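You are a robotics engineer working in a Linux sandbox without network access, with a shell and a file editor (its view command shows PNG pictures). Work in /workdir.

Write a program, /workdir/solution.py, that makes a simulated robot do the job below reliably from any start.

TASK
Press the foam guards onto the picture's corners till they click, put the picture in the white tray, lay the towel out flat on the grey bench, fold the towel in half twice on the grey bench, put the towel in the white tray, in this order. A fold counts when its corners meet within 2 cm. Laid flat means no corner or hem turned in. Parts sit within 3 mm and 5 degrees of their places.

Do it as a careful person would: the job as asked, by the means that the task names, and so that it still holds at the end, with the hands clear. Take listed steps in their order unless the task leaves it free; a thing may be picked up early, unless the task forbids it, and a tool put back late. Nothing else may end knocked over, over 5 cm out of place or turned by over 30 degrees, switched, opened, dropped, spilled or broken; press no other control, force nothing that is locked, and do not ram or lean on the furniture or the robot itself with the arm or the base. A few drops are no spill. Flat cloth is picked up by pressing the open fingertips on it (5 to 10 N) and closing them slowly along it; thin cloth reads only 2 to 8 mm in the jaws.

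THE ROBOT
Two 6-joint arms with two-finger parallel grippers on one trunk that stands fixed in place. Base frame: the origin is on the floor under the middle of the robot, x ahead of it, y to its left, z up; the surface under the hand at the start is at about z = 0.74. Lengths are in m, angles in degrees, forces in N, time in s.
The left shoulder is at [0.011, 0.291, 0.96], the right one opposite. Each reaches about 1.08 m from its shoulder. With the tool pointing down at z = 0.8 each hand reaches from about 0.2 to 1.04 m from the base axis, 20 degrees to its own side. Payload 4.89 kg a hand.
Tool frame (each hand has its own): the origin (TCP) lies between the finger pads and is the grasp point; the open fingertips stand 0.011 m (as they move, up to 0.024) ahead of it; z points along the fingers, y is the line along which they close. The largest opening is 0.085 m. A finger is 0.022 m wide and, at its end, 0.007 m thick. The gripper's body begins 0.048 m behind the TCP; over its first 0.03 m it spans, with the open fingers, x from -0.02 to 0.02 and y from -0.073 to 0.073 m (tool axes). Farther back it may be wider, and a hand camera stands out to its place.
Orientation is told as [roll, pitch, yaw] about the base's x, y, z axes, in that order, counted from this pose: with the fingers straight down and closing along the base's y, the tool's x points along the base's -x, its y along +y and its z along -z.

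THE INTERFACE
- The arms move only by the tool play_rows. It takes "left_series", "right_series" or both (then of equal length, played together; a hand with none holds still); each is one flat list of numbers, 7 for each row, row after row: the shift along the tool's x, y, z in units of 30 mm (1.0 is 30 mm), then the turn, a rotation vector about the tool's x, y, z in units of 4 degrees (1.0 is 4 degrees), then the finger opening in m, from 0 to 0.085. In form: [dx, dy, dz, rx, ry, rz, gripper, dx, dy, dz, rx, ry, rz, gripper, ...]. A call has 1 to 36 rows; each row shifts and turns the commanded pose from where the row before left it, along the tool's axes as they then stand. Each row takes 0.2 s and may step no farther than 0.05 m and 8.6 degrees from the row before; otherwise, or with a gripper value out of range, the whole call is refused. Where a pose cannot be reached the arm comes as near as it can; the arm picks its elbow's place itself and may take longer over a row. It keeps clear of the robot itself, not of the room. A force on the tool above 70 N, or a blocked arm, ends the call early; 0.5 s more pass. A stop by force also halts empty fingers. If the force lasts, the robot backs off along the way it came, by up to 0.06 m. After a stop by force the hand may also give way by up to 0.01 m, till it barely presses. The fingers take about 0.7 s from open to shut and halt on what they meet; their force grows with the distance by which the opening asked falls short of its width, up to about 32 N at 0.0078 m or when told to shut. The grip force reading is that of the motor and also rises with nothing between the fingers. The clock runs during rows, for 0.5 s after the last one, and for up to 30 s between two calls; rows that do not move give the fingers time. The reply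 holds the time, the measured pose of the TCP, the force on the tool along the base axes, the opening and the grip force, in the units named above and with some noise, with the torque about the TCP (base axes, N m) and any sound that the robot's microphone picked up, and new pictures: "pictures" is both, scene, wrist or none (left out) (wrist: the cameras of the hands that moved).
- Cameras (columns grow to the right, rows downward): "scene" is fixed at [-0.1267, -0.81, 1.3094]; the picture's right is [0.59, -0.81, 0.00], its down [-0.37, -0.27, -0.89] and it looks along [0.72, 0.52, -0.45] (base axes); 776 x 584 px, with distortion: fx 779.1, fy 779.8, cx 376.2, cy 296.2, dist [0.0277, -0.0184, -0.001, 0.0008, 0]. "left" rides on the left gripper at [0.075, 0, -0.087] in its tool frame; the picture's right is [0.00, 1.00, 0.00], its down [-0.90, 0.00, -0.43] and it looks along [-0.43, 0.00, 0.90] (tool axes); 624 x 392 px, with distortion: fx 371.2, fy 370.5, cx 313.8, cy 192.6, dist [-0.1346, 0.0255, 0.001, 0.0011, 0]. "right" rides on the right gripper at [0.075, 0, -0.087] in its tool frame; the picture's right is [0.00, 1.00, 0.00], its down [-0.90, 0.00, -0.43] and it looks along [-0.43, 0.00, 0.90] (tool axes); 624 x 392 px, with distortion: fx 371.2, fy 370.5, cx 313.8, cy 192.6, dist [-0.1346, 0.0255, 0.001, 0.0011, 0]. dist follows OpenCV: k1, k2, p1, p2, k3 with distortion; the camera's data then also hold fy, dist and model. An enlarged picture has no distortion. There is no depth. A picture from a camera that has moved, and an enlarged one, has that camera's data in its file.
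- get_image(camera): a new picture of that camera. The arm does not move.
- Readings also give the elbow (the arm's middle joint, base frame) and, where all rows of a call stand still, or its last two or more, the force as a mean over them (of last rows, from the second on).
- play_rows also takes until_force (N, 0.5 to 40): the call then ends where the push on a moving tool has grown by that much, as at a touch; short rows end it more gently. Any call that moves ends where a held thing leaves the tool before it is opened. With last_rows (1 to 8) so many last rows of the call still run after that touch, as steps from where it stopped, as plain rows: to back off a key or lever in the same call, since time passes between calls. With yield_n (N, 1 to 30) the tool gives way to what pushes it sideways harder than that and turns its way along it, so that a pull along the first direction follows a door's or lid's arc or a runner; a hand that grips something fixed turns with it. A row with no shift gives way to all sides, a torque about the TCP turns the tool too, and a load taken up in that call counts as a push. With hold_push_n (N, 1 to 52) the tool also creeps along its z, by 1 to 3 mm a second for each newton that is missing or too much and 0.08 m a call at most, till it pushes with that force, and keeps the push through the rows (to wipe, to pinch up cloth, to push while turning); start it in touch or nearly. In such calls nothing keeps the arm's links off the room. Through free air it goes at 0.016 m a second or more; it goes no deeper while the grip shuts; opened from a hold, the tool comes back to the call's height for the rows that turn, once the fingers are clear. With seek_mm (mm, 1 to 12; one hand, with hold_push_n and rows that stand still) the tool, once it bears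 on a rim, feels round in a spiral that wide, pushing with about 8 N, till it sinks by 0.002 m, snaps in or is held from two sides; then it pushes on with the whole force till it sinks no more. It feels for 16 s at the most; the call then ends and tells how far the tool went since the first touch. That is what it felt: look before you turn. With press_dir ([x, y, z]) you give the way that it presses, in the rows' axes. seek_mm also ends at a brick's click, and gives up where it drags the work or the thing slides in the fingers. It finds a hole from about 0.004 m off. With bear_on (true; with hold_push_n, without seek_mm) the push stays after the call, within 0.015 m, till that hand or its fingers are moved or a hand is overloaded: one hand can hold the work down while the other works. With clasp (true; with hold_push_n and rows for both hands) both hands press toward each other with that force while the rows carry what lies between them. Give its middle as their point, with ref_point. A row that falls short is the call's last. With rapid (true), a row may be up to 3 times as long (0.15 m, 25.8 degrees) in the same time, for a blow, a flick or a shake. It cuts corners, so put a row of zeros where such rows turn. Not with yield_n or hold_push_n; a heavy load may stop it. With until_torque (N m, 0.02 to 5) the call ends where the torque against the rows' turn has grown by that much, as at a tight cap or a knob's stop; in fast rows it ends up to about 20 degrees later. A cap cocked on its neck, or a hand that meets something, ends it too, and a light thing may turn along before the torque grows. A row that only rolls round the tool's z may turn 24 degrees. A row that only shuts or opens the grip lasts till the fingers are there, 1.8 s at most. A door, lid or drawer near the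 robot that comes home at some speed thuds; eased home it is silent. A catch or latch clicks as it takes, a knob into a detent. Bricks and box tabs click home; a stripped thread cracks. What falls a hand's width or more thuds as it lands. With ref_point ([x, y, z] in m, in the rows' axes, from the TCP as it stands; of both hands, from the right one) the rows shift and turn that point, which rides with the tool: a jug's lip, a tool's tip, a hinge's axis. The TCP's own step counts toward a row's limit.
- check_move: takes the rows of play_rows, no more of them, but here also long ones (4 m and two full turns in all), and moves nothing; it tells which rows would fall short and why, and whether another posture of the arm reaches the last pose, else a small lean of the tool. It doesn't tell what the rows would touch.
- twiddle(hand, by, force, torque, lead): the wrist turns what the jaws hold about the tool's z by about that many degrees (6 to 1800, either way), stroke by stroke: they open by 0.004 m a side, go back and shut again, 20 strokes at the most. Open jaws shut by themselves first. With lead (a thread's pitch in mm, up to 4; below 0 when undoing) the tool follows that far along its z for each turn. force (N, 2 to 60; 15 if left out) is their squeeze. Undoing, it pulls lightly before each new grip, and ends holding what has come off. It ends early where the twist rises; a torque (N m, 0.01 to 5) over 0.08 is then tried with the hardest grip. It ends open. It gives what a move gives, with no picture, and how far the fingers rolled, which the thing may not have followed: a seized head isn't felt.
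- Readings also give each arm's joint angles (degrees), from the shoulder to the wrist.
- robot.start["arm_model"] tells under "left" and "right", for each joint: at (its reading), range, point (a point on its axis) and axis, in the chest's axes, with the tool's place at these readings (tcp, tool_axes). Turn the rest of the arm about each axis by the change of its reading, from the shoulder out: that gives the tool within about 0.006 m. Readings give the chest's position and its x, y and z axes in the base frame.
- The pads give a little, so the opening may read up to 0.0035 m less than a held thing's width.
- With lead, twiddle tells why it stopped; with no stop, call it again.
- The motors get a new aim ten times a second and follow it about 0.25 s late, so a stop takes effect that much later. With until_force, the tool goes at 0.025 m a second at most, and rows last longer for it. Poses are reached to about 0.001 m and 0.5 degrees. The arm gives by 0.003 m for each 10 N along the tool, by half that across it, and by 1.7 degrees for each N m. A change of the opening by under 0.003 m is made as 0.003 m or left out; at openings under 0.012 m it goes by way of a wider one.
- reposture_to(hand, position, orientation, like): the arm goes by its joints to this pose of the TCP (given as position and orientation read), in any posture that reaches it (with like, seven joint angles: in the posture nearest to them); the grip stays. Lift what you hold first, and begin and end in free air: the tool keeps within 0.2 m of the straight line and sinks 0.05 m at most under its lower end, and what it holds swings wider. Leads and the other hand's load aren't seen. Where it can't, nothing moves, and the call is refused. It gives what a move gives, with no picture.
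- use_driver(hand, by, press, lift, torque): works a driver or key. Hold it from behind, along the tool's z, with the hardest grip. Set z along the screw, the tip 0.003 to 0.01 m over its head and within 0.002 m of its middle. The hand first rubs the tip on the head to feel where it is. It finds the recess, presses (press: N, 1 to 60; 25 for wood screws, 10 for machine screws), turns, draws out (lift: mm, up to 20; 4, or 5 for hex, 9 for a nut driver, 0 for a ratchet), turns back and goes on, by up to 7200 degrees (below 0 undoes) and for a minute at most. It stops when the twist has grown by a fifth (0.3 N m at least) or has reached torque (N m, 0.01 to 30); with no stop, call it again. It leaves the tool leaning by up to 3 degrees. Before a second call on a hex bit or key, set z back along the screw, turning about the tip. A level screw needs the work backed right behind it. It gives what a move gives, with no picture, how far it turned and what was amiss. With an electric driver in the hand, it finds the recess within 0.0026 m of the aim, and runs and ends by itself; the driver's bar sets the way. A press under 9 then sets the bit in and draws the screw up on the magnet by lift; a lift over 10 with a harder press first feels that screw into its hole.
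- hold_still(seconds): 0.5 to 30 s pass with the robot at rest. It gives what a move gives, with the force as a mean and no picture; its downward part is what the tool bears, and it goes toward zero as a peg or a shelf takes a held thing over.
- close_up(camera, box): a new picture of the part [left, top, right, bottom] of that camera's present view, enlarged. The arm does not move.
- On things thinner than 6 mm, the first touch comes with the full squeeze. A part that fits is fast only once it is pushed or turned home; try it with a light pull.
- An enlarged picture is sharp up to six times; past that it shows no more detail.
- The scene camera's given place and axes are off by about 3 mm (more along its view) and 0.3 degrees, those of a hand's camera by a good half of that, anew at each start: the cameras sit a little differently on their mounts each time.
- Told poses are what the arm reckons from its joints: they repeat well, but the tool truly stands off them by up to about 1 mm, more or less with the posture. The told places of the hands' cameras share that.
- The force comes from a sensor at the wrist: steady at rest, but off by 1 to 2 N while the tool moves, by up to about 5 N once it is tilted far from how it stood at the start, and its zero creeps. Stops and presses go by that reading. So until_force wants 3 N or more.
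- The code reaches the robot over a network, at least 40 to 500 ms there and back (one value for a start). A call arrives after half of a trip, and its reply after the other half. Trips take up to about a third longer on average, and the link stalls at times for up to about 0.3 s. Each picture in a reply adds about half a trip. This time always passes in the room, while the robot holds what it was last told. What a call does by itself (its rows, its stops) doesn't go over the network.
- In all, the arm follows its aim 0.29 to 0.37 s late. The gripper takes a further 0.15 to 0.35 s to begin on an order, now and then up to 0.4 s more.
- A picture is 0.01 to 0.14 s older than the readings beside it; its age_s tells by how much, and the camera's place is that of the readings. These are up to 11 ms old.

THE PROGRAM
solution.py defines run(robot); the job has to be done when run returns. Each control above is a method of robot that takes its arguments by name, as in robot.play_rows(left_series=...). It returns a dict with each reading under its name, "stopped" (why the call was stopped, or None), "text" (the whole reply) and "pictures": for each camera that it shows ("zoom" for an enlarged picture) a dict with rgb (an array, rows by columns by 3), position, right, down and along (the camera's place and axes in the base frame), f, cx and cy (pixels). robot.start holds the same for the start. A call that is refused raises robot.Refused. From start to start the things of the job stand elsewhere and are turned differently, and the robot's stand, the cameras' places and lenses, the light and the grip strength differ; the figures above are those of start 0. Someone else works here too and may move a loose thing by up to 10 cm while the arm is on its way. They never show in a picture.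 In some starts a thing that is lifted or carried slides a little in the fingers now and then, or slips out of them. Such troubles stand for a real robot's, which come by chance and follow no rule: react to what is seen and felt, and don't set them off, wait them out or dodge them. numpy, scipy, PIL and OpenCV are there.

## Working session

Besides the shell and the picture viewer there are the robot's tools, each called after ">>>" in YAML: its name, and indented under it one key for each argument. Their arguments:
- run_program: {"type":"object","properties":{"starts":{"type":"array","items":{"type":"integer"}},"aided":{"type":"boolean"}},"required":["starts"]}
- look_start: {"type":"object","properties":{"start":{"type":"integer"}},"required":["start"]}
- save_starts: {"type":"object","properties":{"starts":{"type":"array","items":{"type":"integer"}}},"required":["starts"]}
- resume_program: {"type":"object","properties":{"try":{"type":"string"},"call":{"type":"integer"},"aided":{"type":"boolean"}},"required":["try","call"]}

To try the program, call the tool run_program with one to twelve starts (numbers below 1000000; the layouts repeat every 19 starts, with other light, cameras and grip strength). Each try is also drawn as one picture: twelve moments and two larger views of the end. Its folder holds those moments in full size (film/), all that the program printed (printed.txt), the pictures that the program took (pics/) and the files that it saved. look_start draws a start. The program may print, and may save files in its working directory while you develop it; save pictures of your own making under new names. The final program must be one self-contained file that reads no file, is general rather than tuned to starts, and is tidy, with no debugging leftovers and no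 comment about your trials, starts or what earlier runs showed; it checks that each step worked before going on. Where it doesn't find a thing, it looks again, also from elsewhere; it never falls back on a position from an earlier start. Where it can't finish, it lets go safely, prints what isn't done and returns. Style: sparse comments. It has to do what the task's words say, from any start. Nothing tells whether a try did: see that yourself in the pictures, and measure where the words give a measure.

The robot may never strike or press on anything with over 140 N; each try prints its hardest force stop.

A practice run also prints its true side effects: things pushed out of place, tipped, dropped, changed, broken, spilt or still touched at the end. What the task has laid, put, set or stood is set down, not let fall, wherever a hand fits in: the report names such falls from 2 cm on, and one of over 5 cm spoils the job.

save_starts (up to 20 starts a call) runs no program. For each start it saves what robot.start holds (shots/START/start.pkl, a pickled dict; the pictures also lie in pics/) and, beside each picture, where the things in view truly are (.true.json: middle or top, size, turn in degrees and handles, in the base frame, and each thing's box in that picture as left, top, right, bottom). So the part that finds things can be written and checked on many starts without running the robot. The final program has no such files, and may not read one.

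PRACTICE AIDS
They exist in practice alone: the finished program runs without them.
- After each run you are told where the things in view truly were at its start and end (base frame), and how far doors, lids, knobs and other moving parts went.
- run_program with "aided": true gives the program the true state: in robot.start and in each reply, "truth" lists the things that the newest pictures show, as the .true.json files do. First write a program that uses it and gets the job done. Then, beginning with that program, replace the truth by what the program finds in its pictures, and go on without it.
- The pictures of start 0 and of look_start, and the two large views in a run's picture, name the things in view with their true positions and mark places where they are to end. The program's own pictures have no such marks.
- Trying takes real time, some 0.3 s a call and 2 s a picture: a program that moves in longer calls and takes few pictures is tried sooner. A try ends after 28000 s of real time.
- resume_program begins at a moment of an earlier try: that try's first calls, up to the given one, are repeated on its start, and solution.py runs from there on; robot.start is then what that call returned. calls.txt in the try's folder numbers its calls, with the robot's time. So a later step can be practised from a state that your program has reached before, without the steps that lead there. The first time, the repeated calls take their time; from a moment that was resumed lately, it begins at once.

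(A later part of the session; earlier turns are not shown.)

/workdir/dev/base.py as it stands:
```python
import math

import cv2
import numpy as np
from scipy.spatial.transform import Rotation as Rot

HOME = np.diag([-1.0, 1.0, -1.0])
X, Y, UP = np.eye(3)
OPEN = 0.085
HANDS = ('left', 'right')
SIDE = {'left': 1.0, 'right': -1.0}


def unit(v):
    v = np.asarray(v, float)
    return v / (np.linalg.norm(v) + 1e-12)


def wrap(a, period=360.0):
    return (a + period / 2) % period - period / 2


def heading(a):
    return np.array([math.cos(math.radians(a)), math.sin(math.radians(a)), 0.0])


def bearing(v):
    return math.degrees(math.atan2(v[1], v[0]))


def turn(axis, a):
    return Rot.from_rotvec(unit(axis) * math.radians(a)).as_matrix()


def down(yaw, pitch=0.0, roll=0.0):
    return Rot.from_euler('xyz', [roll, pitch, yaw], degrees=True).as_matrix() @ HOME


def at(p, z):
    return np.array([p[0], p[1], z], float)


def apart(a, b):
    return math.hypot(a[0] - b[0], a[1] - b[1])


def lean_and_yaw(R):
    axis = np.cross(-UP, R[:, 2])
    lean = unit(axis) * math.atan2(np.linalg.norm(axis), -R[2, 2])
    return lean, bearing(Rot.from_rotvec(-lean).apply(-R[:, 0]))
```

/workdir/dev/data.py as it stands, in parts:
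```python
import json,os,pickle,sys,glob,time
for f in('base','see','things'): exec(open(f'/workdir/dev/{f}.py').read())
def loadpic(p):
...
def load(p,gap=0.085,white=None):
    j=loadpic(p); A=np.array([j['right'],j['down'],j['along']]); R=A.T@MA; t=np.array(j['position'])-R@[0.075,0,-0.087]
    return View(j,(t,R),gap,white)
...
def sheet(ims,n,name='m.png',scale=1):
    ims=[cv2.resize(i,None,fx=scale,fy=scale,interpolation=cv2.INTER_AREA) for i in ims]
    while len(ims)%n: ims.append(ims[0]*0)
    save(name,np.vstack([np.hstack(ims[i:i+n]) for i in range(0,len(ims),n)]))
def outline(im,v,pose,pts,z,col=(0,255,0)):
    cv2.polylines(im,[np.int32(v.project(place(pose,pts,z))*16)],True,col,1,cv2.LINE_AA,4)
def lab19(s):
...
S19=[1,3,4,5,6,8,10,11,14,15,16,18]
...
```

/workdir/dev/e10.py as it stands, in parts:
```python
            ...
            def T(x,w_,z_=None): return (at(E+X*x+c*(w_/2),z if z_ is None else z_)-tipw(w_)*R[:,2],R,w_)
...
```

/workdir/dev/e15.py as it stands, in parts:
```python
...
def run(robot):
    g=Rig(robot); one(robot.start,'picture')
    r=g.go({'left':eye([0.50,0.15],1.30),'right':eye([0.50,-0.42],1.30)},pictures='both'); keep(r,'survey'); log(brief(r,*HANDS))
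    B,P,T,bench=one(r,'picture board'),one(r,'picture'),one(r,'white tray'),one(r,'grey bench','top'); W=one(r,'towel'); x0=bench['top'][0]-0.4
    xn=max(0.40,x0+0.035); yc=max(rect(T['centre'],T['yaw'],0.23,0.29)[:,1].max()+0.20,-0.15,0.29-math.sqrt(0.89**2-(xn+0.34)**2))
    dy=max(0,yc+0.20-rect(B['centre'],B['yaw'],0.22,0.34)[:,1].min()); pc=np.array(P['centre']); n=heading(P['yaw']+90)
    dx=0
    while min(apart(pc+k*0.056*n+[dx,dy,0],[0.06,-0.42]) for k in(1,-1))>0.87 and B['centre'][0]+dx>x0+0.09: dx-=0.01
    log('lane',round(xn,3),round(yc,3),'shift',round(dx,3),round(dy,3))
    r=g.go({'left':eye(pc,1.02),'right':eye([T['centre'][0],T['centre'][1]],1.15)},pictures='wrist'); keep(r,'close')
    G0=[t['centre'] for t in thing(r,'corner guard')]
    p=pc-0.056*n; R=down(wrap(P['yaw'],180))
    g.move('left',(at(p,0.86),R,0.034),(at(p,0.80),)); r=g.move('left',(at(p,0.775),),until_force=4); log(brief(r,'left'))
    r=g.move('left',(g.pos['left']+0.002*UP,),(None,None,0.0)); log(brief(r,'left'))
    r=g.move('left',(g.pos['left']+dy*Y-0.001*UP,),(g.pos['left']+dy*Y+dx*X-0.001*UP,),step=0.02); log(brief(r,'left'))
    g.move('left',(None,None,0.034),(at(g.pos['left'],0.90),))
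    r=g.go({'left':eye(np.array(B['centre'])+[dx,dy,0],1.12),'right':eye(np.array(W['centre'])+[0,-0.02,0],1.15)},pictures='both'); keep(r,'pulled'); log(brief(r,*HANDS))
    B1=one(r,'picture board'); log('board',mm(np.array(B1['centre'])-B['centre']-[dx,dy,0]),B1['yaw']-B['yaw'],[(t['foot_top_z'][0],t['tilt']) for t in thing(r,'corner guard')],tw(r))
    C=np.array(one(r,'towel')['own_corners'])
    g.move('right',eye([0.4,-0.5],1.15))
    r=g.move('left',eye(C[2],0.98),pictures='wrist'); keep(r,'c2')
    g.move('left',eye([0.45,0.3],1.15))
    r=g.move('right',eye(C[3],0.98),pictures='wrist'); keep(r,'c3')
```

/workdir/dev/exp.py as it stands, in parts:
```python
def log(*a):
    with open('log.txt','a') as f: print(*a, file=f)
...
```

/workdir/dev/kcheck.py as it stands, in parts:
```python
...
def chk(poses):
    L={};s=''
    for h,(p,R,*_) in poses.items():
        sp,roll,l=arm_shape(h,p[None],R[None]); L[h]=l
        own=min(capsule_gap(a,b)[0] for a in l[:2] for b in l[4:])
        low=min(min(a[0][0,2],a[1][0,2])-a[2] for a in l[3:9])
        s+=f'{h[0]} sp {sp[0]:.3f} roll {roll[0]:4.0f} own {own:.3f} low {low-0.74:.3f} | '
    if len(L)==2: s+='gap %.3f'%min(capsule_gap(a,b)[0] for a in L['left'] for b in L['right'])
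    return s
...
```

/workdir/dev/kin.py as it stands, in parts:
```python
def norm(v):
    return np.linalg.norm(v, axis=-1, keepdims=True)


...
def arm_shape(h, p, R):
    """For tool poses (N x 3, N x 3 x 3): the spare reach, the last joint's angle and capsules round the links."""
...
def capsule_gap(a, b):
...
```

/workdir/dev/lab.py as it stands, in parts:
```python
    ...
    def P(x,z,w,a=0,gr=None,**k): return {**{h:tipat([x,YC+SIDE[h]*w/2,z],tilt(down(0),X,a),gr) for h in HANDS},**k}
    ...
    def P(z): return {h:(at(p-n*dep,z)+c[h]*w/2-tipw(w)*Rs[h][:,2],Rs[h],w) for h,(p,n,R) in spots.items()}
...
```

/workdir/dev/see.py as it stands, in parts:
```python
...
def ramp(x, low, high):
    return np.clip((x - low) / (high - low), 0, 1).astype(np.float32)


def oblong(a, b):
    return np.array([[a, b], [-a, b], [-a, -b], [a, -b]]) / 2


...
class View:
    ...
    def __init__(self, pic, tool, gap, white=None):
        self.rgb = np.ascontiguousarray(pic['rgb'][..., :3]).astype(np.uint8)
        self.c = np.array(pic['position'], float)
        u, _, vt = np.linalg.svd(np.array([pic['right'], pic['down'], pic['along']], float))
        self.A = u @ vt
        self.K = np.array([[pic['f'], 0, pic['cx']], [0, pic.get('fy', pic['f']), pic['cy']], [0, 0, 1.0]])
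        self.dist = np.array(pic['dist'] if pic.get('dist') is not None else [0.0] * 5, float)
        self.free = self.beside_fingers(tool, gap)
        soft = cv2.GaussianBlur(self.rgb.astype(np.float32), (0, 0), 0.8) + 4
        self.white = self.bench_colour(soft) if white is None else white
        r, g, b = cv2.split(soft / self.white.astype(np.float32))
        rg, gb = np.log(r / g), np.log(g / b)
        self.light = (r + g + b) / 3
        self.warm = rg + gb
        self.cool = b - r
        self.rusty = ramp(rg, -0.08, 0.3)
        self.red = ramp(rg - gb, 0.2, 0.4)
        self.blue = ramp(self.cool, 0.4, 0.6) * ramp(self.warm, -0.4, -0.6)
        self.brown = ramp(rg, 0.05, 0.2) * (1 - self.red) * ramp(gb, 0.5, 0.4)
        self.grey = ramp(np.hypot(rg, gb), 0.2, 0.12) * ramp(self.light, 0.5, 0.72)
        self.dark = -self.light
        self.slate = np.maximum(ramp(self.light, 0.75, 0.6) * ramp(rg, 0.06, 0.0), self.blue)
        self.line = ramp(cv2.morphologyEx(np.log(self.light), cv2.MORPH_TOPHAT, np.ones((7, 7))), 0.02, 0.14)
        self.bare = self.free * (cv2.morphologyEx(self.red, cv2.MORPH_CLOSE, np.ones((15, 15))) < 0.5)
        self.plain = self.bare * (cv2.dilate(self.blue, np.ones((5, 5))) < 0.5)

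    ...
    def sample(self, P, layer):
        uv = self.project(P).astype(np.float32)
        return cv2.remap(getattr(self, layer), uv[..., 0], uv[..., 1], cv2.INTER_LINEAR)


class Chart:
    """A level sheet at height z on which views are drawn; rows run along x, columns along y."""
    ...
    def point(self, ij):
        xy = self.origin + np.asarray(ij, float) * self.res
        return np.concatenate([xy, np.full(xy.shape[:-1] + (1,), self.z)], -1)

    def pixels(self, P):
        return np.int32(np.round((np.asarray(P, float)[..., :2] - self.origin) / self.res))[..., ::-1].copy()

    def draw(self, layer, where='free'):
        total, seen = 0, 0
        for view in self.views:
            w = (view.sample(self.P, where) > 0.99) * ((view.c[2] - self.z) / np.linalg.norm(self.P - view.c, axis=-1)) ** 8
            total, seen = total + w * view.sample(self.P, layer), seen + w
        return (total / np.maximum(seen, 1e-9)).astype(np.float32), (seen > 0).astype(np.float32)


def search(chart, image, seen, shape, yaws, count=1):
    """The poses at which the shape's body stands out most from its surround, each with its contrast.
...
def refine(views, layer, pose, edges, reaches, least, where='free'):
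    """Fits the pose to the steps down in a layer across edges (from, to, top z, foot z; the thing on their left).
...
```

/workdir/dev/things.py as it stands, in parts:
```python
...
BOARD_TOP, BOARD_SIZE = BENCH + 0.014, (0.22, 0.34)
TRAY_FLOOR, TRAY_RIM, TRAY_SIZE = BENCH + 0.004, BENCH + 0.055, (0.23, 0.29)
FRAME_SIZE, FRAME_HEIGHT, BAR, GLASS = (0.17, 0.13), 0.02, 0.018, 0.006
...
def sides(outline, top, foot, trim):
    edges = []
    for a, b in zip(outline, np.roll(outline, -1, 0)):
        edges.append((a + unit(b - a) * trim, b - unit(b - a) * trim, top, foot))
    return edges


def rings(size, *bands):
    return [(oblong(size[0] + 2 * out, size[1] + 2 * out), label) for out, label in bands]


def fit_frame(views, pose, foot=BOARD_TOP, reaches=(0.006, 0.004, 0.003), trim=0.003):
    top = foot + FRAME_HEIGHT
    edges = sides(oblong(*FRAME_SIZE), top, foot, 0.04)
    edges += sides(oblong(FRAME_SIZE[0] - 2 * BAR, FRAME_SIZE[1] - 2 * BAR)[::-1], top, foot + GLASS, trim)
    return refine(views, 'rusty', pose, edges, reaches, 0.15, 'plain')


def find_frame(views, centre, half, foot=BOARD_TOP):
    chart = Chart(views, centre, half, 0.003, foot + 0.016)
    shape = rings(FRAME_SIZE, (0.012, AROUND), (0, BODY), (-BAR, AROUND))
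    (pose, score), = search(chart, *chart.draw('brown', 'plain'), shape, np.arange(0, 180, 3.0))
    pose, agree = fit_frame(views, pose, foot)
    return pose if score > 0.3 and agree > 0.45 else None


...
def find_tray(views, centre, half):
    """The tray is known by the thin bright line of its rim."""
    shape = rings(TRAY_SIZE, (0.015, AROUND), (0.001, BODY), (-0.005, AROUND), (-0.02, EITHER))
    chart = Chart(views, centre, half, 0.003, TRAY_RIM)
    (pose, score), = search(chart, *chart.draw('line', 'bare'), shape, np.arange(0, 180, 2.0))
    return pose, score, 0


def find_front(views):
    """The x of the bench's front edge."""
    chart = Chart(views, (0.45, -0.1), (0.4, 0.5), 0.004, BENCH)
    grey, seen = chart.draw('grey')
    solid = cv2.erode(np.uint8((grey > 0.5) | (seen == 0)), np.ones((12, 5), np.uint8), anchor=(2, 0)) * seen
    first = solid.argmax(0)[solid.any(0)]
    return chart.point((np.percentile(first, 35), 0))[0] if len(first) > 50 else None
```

```bash
cd /workdir; python3 - <<'E'
s=open('/workdir/dev/things.py').read()
a=s.index("def fit_frame"); b=s.index("def find_frame")
s=s[:a]+'''def fit_frame(views, pose, foot=BOARD_TOP):
    top = foot + FRAME_HEIGHT
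    outer = sides(oblong(*FRAME_SIZE), top, foot, 0.036)
    inner = sides(oblong(FRAME_SIZE[0] - 2 * BAR, FRAME_SIZE[1] - 2 * BAR)[::-1], top, top - 0.005, 0.003)
    pose, agree = refine(views, 'rusty', pose, outer + inner, (0.006, 0.004), 0.15, 'plain')
    return refine(views, 'rusty', pose, outer, (0.002, 0.002), 0.15, 'plain')[0], agree


'''+s[b:]
a=s.index("    shape = rings(TRAY_SIZE"); b=s.index("def find_front")
s=s[:a]+'''    shape = rings(TRAY_SIZE, (0.024, AROUND), (0.008, EITHER), (0.001, BODY), (-0.005, EITHER), (-0.012, AROUND), (-0.03, EITHER))
    chart = Chart(views, centre, half, 0.004, TRAY_RIM)
    line, seen = chart.draw('line', 'bare')
    (pose, score), = search(chart, cv2.dilate(line, np.ones((3, 3))), seen, shape, np.arange(0, 180, 3.0))
    pose, agree = refine(views, 'line', pose, sides(oblong(*TRAY_SIZE), TRAY_RIM, TRAY_RIM, 0.01), (0.008, 0.005), 0.1, 'bare')
    return pose, score, agree


'''+s[b:]
open('/workdir/dev/things.py','w').write(s)
E
python3 /tmp/c.py | cut -c1-175
```

```text
1 front -10 B (2.9 -0.0 0.1) F (0.4 1.8 -0.9) T (0.5 1.0 0.3) 0.89 0.98 4 7.8s | F (0.8 0.1 -0.1) T (-0.0 0.2 0.3) 0.77 0.93 | B (1.8 -3.0 -0.0) F (0.7 0.7 -0.5) (0.3 -1.8 0.0
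3 front -10 B (-6.8 23.7 1.2) F (-4.3 -2.9 -0.8) T (-0.9 2.9 -0.3) 0.79 0.95 2 4.8s | F (-2.2 -1.8 -0.8) T (0.0 2.7 -0.4) 0.72 0.99 | B (-1.4 -3.5 -0.1) F (-0.3 -2.6 -0.1) (-2
4 front -8 B (-2.3 -1.6 -0.1) F (1.0 -2.3 -0.3) T (1.7 2.2 -0.5) 0.75 0.96 4 4.0s | F (-1.2 0.1 -0.0) T (1.4 1.8 -0.1) 0.64 0.84 | B (-0.3 1.4 0.0) F (-0.7 0.8 -0.2) (-1.5 0.1
5 front -8 B (-0.4 -4.0 0.2) F (0.2 -3.4 -0.0) T (-0.1 -3.7 -0.2) 0.89 0.93 4 7.4s | F (0.9 -2.6 0.1) T (0.5 -4.1 -0.2) 0.92 1.00 | B (0.3 -2.6 -0.4) F (0.4 -2.9 -0.4) (0.4 -2
6 front -10 B (-3.5 0.1 0.4) F (-2.5 -2.1 0.4) T (-1.8 2.5 0.4) 0.91 1.00 4 4.2s | F (0.3 -2.3 0.2) T (0.0 3.3 0.5) 0.60 0.96 | B (2.1 -0.3 -0.1) F (0.7 -3.3 0.1) (1.6 -1.5 -0
8 front -6 B (0.6 -4.6 0.3) F (2.6 -1.2 -0.2) T (-1.6 -5.3 -0.3) 0.89 1.00 4 3.8s | F (-0.4 -1.3 0.5) T (-0.7 -5.0 -0.2) 0.86 1.00 | B (2.4 1.9 0.1) F (2.9 -2.8 0.2) (0.1 -2.0
10 front -8 B (-0.7 -3.6 0.2) F (-2.7 -2.7 0.4) T (1.4 -1.2 -0.4) 0.87 1.00 3 4.2s | F (-0.0 -3.5 0.0) T (2.9 -1.3 -0.4) 0.77 1.00 | B (0.1 -1.3 -0.0) F (0.1 -3.5 -0.2) (0.5 -
11 front -6 B (0.3 -0.0 0.3) F (2.7 -0.6 -0.3) T (3.2 3.8 0.6) 0.71 1.00 4 4.1s | F (2.3 -0.5 -0.3) T (1.8 2.0 1.1) 0.66 0.84 | B (2.8 -0.3 -0.3) F (4.5 -1.0 -0.6) (2.4 -0.7 0
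14 front -12 B (-3.4 0.6 0.3) F (-5.3 -1.0 0.5) T (-2.5 -1.5 0.2) 0.85 0.83 4 4.2s | F (1.2 0.8 -0.2) T (-0.7 -1.0 0.2) 0.84 1.00 | B (-0.2 1.3 0.3) F (-2.7 -0.2 0.4) (-0.4 -0
15 front -10 B (-2.3 0.2 0.2) F (-3.4 2.4 0.3) T (-1.4 5.6 -0.1) 0.80 1.00 2 4.3s | F (-1.4 1.6 0.1) T (-1.1 4.6 -0.1) 0.74 1.00 | B (-0.1 0.6 -0.0) F (-2.0 1.4 -0.0) (-1.1 2.
16 front -12 B (-0.8 -1.6 0.6) F (-2.0 0.5 0.3) T (-1.8 2.9 0.2) 0.89 1.00 4 4.4s | F (-3.0 1.9 0.6) T (-0.8 2.7 0.2) 0.89 1.00 | B (-0.5 2.4 -0.1) F (-1.3 -0.3 0.5) (-2.0 1.9
18 front -8 B (2.6 -0.0 -0.5) F (3.0 -0.1 -1.2) T (1.3 -2.4 -0.2) 0.83 0.98 4 4.2s | F (4.1 0.8 -0.6) T (2.6 -3.3 -0.2) 0.76 1.00 | B (4.0 1.4 -0.3) F (3.7 1.8 -0.6) (3.8 1.8 
```

```bash
cd /workdir; cat > /tmp/d.py <<'E'
exec(open('/workdir/dev/data.py').read())
import re
for s in (9,28,47,66,85,104,123,142,161,180,199,218):
    C=np.array(eval(re.search(r'FLAT (\[\[.*?\]\])',open(f'runs/017_start{s}/log.txt').read()).group(1)))/1000
    out=[]
    for h,k in(('left',0.7),('right',0.3)):
        fs=sorted(glob.glob(f'runs/017_start{s}/pics/*_{h}.png')); v=load(fs[1]); a=C[3]*(1-k)+C[2]*k; b=C[0]*(1-k)+C[1]*k; e=unit(b-a); L=np.linalg.norm(b-a)
        t=np.arange(-0.03,L+0.03,0.0005); P=np.array([[at(a+e*x,0.746) for x in t]]); red=v.sample(P,'red')[0]; cr=t[:-1][np.diff(red>0.5)!=0]
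        rgb=v.sample(P,'rgb')[0].astype(float)/v.white; f=lambda x:rgb[np.abs(t-x)<0.003].mean(0)
        R,Cm,B=f(L-0.04),f(L-0.008),f(L+0.015); out.append('R %.2f cream %.2f (%.2f) bench %.2f (%.2f)'%(R[0],Cm.mean()/R[0],np.log(Cm[0]/Cm[2]),B.mean()/R[0],np.log(B[0]/B[2])))
    print(s,'L %.0f'%(L*1000),(cr*1000).round().astype(int).tolist(),*out)
E
python3 /tmp/d.py
```

```text
9 L 412 [6, 59, 75, 128, 143, 197, 213, 266, 282, 335, 351, 404] R 1.24 cream 1.17 (0.09) bench 0.76 (0.04) R 1.16 cream 0.96 (0.35) bench 0.78 (0.05)
28 L 411 [-2, 52, 68, 121, 137, 191, 207, 261, 277, 331, 347, 401] R 1.22 cream 1.14 (0.10) bench 0.79 (0.04) R 1.17 cream 1.09 (0.19) bench 0.79 (0.05)
47 L 413 [1, 54, 71, 124, 140, 194, 210, 263, 279, 332, 348, 401] R 1.26 cream 1.12 (-0.01) bench 0.77 (0.05) R 1.30 cream 1.14 (0.04) bench 0.79 (0.04)
66 L 411 [-4, 50, 66, 120, 135, 189, 205, 259, 275, 328, 344, 397] R 1.25 cream 1.18 (0.10) bench 0.73 (0.05) R 1.09 cream 1.16 (0.10) bench 0.82 (0.02)
85 L 401 [-4, 49, 66, 118, 133, 186, 202, 255, 271, 323, 339, 392] R 1.28 cream 1.14 (0.06) bench 0.71 (0.05) R 1.31 cream 0.94 (0.29) bench 0.75 (0.05)
104 L 410 [2, 55, 71, 124, 140, 194, 210, 263, 279, 332, 348, 401] R 1.21 cream 1.15 (0.09) bench 0.78 (0.05) R 1.18 cream 0.94 (0.35) bench 0.77 (0.06)
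123 L 411 [-1, 53, 69, 122, 138, 192, 208, 262, 278, 331, 346, 400] R 1.19 cream 1.16 (0.10) bench 0.78 (0.06) R 1.18 cream 1.11 (0.17) bench 0.80 (0.05)
142 L 409 [-1, 53, 69, 121, 136, 189, 205, 258, 274, 327, 343, 397] R 1.20 cream 1.13 (0.11) bench 0.81 (0.03) R 1.15 cream 1.15 (0.14) bench 0.81 (0.04)
161 L 414 [0, 54, 71, 124, 140, 194, 210, 264, 280, 333, 349, 403] R 1.22 cream 1.19 (0.09) bench 0.78 (0.06) R 1.18 cream 1.11 (0.15) bench 0.79 (0.04)
180 L 398 [-14, 40, 56, 109, 124, 178, 194, 248, 264, 317, 333, 387] R 1.21 cream 1.14 (0.09) bench 0.79 (0.04) R 1.18 cream 1.09 (0.16) bench 0.82 (0.04)
199 L 413 [0, 54, 70, 124, 140, 194, 210, 264, 280, 333, 349, 403] R 1.24 cream 1.15 (0.09) bench 0.80 (0.01) R 1.19 cream 1.09 (0.19) bench 0.82 (0.02)
218 L 410 [0, 53, 70, 123, 138, 192, 208, 261, 277, 330, 346, 399] R 1.23 cream 1.11 (0.10) bench 0.79 (0.03) R 1.18 cream 1.14 (0.14) bench 0.82 (0.05)
```

```bash
cd /workdir; python3 - <<'E'
s=open('/workdir/dev/see.py').read()
s=s.replace("""        self.dark = -self.light
""","""        near = cv2.GaussianBlur(self.red, (0, 0), 10) + 1e-4
        self.cream = ramp(self.light * near / (cv2.GaussianBlur(r * self.red, (0, 0), 10) + 2e-4), 0.88, 1.06) * (1 - self.red)
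        self.dark = -self.light
""")
open('/workdir/dev/see.py','w').write(s)
s=open('/workdir/dev/things.py').read()
s=s.replace("    return pose, score, agree\n","    return pose if score > 0.35 and agree > 0.6 else None\n")
open('/workdir/dev/things.py','w').write(s)
E
cat > dev/cloth.py <<'E'
TOWEL_SIZE, LAYER = (0.295, 0.414), 0.0055
STRIPE, RED_BAND, SELVAGE = 0.0162, 0.0535, 0.003


def disc(radius, res):
    return cv2.getStructuringElement(cv2.MORPH_ELLIPSE, (2 * round(radius / res) + 1,) * 2)


class Cloth:
    """The towel as seen from above: its mask, its cream stripes and its outline, which runs anticlockwise."""

    STEP = 0.002

    def __init__(self, views, centre, half, z):
        self.chart = chart = Chart(views, centre, half, 0.0015, z)
        red, self.seen = chart.draw('red')
        red = cv2.morphologyEx(np.uint8(red > 0.5), cv2.MORPH_OPEN, disc(0.003, chart.res))
        banded = cv2.morphologyEx(red, cv2.MORPH_CLOSE, disc(0.012, chart.res))
        count, labels, stats, _ = cv2.connectedComponentsWithStats(banded)
        self.found = count > 1 and stats[1:, 4].max() * chart.res ** 2 > 0.008
        if not self.found:
            return
        self.red = red * (labels == 1 + np.argmax(stats[1:, 4]))
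        self.cream = np.uint8(chart.draw('cream')[0] > 0.5) * cv2.dilate(self.red, disc(0.021, chart.res))
        whole = cv2.morphologyEx(self.red | self.cream, cv2.MORPH_CLOSE, disc(0.0045, chart.res))
        whole = cv2.morphologyEx(whole, cv2.MORPH_OPEN, disc(0.003, chart.res))
        contour = max(cv2.findContours(whole, cv2.RETR_EXTERNAL, cv2.CHAIN_APPROX_NONE)[0], key=cv2.contourArea)
        self.mask = cv2.drawContours(np.zeros_like(whole), [contour], -1, 1, -1)
        self.cream *= self.mask
        self.area = self.mask.sum() * chart.res ** 2
        self.centre = chart.P[self.mask > 0].mean(0)
        self.hidden = np.mean(cv2.erode(self.seen, np.ones((7, 7)), borderValue=0)[contour[:, 0, 1], contour[:, 0, 0]] == 0)
        ring = gaussian_filter1d(chart.point(contour[:, 0, ::-1]), 1.2, axis=0, mode='wrap')
        if np.cross(ring, np.roll(ring, -1, 0))[:, 2].sum() < 0:
            ring = ring[::-1]
        run = np.r_[0, np.cumsum(np.linalg.norm(np.diff(ring, axis=0), axis=1))]
        self.outline = np.stack([np.interp(np.arange(0, run[-1], self.STEP), run, c) for c in ring.T], 1)

    def share(self, mask, P, radius):
        near = (np.linalg.norm(self.chart.P - at(P, self.chart.z), axis=-1) < radius) & (self.mask > 0)
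        return mask[near].mean() if near.any() else 0.0

    def along(self, i, start, end):
        steps = np.arange(round(abs(start) / self.STEP), round(abs(end) / self.STEP) + 1) * int(np.sign(end))
        return self.outline[(i + steps) % len(self.outline)]

    def tips(self):
        """Where the outline is pointed: index, angle, and the ways along the outline forward and back."""
        k = round(0.03 / self.STEP)
        ahead, behind = np.roll(self.outline, -k, 0) - self.outline, np.roll(self.outline, k, 0) - self.outline
        angle = np.degrees(np.arctan2(np.cross(ahead, behind)[:, 2], np.sum(ahead * behind, 1))) % 360
        peaks = (angle == minimum_filter1d(angle, 2 * k + 1, mode='wrap')) & (angle < 145)
        return [(i, angle[i], unit(ahead[i]), unit(behind[i])) for i in np.flatnonzero(peaks)]

    def hems(self):
        """Pairs of pinches (spot, way along the hem) that may be the two ends of a short hem, the likeliest first."""
        tips, pairs = self.tips(), []
        pale = [self.share(self.cream, self.outline[tip[0]], 0.034) for tip in tips]
        for (a, first), (b, second) in itertools.permutations(enumerate(tips), 2):
            p, q = self.outline[first[0]], self.outline[second[0]]
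            span, way = apart(p, q), (second[0] - first[0]) % len(self.outline) * self.STEP
            if not 0.11 < span < 0.45 or way > len(self.outline) * self.STEP / 2:
                continue
            cost = sum(max(tip[1] - 95, 0) / 30 + abs(tip[1] - 90) / 100 for tip in (first, second))
            cost += max(0.2 - span, 0) / 0.04 + 2 * (span > 0.315) + max(way - 0.32, 0) / 0.1
            striped = min(pale[a], pale[b]) > 0.3 and span > 0.26
            cost += 0.6 if striped else min(pale[a] * 10, 1.5) + min(pale[b] * 10, 1.5)
            pinches = []
            for tip, spot, along, side in ((first, p, first[2], 1), (second, q, second[3], -1)):
                pinches.append((spot + 0.027 * turn(UP, side * min(tip[1] / 2, 28)) @ along, along))
            pairs.append((cost, pinches))
        return [pinches for _, pinches in sorted(pairs, key=lambda pair: pair[0])]

    def corners(self):
        """The outline's four corners (near right, far right, far left, near left), and how much of each is missing."""
        found, missing = [], []
        yaw = wrap(cv2.minAreaRect(np.float32(self.outline[:, :2]))[2], 90)
        for slant in (-135, -45, 45, 135):
            i = np.argmax(self.outline @ heading(yaw + slant))
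            lines = []
            for sign in (1, -1):
                dx, dy, x, y = cv2.fitLine(np.float32(self.along(i, sign * 0.008, sign * 0.05)[:, :2]), cv2.DIST_HUBER, 0.001, 1e-4, 1e-4)[:, 0]
                inward = np.array([-dy, dx]) * np.sign(np.array([-dy, dx]) @ (self.centre[:2] - (x, y)))
                lines.append((inward, inward @ (x, y) + SELVAGE))
            (n, c), (m, d) = lines
            square = abs(n @ m) < 0.45
            corner = at(np.linalg.solve([n, m], [c, d]), self.chart.z) if square else self.outline[i]
            found.append(corner)
            missing.append(apart(corner, self.outline[i]) if square else 0.03)
        return np.array(found), np.array(missing)
E
sed -i 's/^import math$/import itertools\nimport math/; s/^from scipy.spatial.transform/from scipy.ndimage import gaussian_filter1d, minimum_filter1d\nfrom scipy.spatial.transform/' dev/base.py; sed -i "s/for f in('base','see','things')/for f in('base','see','things','cloth','kin')/" dev/data.py
cat > /tmp/d.py <<'E'
exec(open('/workdir/dev/data.py').read())
import re
ims=[]
def pic(c):
    im=c.chart.views[0].sample(c.chart.P,'rgb'); cv2.polylines(im,[c.chart.pixels(c.outline)],True,(0,255,0),1); return im
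for s in S19:
    D=lab19(s); u=load(D['survey'][1]); T=D['pulled'][2]['towel']; v=load(D['pulled'][1],white=u.white); c=Cloth([v],T['centre'],0.2,0.746); im=pic(c)
    for t in c.tips(): cv2.circle(im,tuple(c.chart.pixels(c.outline[t[0]]).tolist()),3,(255,255,0),1)
    for p,e in c.hems()[0]: cv2.line(im,tuple(c.chart.pixels(p-e*0.02).tolist()),tuple(c.chart.pixels(p+e*0.02).tolist()),(0,0,255),2)
    for k in(2,3): cv2.circle(im,tuple(c.chart.pixels(T['own_corners'][k]).tolist()),2,(0,255,255),-1)
    cv2.putText(im,str(s),(4,18),0,0.6,(255,255,0),2); ims.append(im)
    H=sorted(c.hems()[0],key=lambda x:-x[0][1]); L={}
    for h,(p,e) in zip(HANDS,H):
        yaw=wrap(bearing(-e*SIDE[h])-90); sp,roll,L[h]=arm_shape(h,at(p,0.765)[None],down(yaw)[None]); print(s if h=='left' else '',h[0],'yaw %.0f spare %.2f roll %.0f own %.2f'%(yaw,sp[0],roll[0],min(capsule_gap(a,b)[0] for a in L[h][:2] for b in L[h][4:])),end=' ')
    print('gap %.3f'%min(capsule_gap(a,b)[0] for a in L['left'] for b in L['right']))
sheet(ims,6,scale=1.15)
for s in (9,28,47,66,85,104,123,142,161,180,199,218):
    C=np.array(eval(re.search(r'FLAT (\[\[.*?\]\])',open(f'runs/017_start{s}/log.txt').read()).group(1)))/1000
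    V=[load(sorted(glob.glob(f'runs/017_start{s}/pics/*_{h}.png'))[1]) for h in HANDS]; c=Cloth(V,C.mean(0),0.3,0.745); K,miss=c.corners()
    print(s,((K[:,:2]-C[[3,0,1,2]])*1000).round().astype(int).tolist(),(miss*1000).round(),'area %.4f hid %.2f'%(c.area,c.hidden),[round(1000*apart(K[i],K[i-1])) for i in range(4)])
E
python3 /tmp/d.py
```

```text
1 l yaw -97 spare 0.23 roll -65 own 0.29  r yaw -20 spare 0.50 roll -45 own 0.18 gap 0.071
3 l yaw -18 spare 0.25 roll 14 own 0.29  r yaw -44 spare 0.46 roll -62 own 0.20 gap 0.031
4 l yaw 7 spare 0.31 roll 48 own 0.28  r yaw -9 spare 0.57 roll -18 own 0.12 gap 0.039
5 l yaw -15 spare 0.30 roll 18 own 0.28  r yaw -23 spare 0.50 roll -42 own 0.17 gap 0.041
6 l yaw -47 spare 0.38 roll -21 own 0.25  r yaw -66 spare 0.45 roll -104 own 0.21 gap 0.033
8 l yaw 66 spare 0.27 roll 100 own 0.29  r yaw 79 spare 0.22 roll 63 own 0.29 gap 0.009
10 l yaw -30 spare 0.22 roll 2 own 0.29  r yaw -61 spare 0.46 roll -79 own 0.20 gap 0.032
11 l yaw -76 spare 0.33 roll -38 own 0.27  r yaw -17 spare 0.61 roll -41 own 0.09 gap 0.084
14 l yaw -54 spare 0.39 roll -32 own 0.24  r yaw -28 spare 0.41 roll -72 own 0.23 gap 0.040
15 l yaw -34 spare 0.48 roll -5 own 0.19  r yaw -26 spare 0.54 roll -64 own 0.15 gap 0.070
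16 l yaw -17 spare 0.28 roll 20 own 0.29  r yaw -0 spare 0.58 roll -9 own 0.11 gap 0.094
18 l yaw -54 spare 0.33 roll -18 own 0.27  r yaw -81 spare 0.54 roll -112 own 0.14 gap 0.038
9 [[-8, -16], [1, 4], [-6, -4], [-18, 16]] [30.  2.  2. 30.] area 0.1264 hid 0.04 [326, 421, 290, 422]
28 [[1, -2], [-1, 2], [-3, -4], [2, -4]] [0. 3. 1. 3.] area 0.1247 hid 0.01 [294, 408, 291, 407]
47 [[2, -1], [-1, 5], [-5, -5], [1, -3]] [1. 3. 2. 2.] area 0.1233 hid 0.04 [293, 409, 287, 406]
66 [[-1, 2], [-4, 5], [-4, -3], [1, -4]] [1. 2. 1. 3.] area 0.1225 hid 0.06 [290, 408, 289, 406]
85 [[-31, -16], [-1, 4], [-2, -4], [1, 18]] [ 5.  4.  2. 11.] area 0.1292 hid 0.03 [316, 423, 290, 416]
104 [[5, -20], [1, 5], [-3, -2], [3, -2]] [10.  3.  1.  2.] area 0.1239 hid 0.06 [315, 403, 290, 408]
123 [[3, 3], [-1, 6], [-2, 1], [3, 1]] [1. 4. 3. 3.] area 0.1242 hid 0.06 [294, 406, 291, 405]
142 [[-12, -13], [-2, 5], [-8, -3], [0, -3]] [30.  2.  1.  4.] area 0.1234 hid 0.01 [304, 416, 290, 407]
161 [[-13, -15], [-2, 3], [-2, -5], [-9, 16]] [30.  3.  3. 30.] area 0.1260 hid 0.05 [327, 424, 289, 423]
180 [[-25, 0], [-3, 6], [-7, -4], [5, -2]] [1. 3. 2. 3.] area 0.1218 hid 0.01 [262, 411, 288, 406]
199 [[1, 0], [0, 5], [-7, -5], [1, -3]] [3. 4. 2. 2.] area 0.1233 hid 0.05 [291, 413, 288, 401]
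218 [[2, -2], [-1, 4], [-8, -1], [3, 0]] [1. 4. 2. 3.] area 0.1237 hid 0.04 [294, 407, 292, 397]
```

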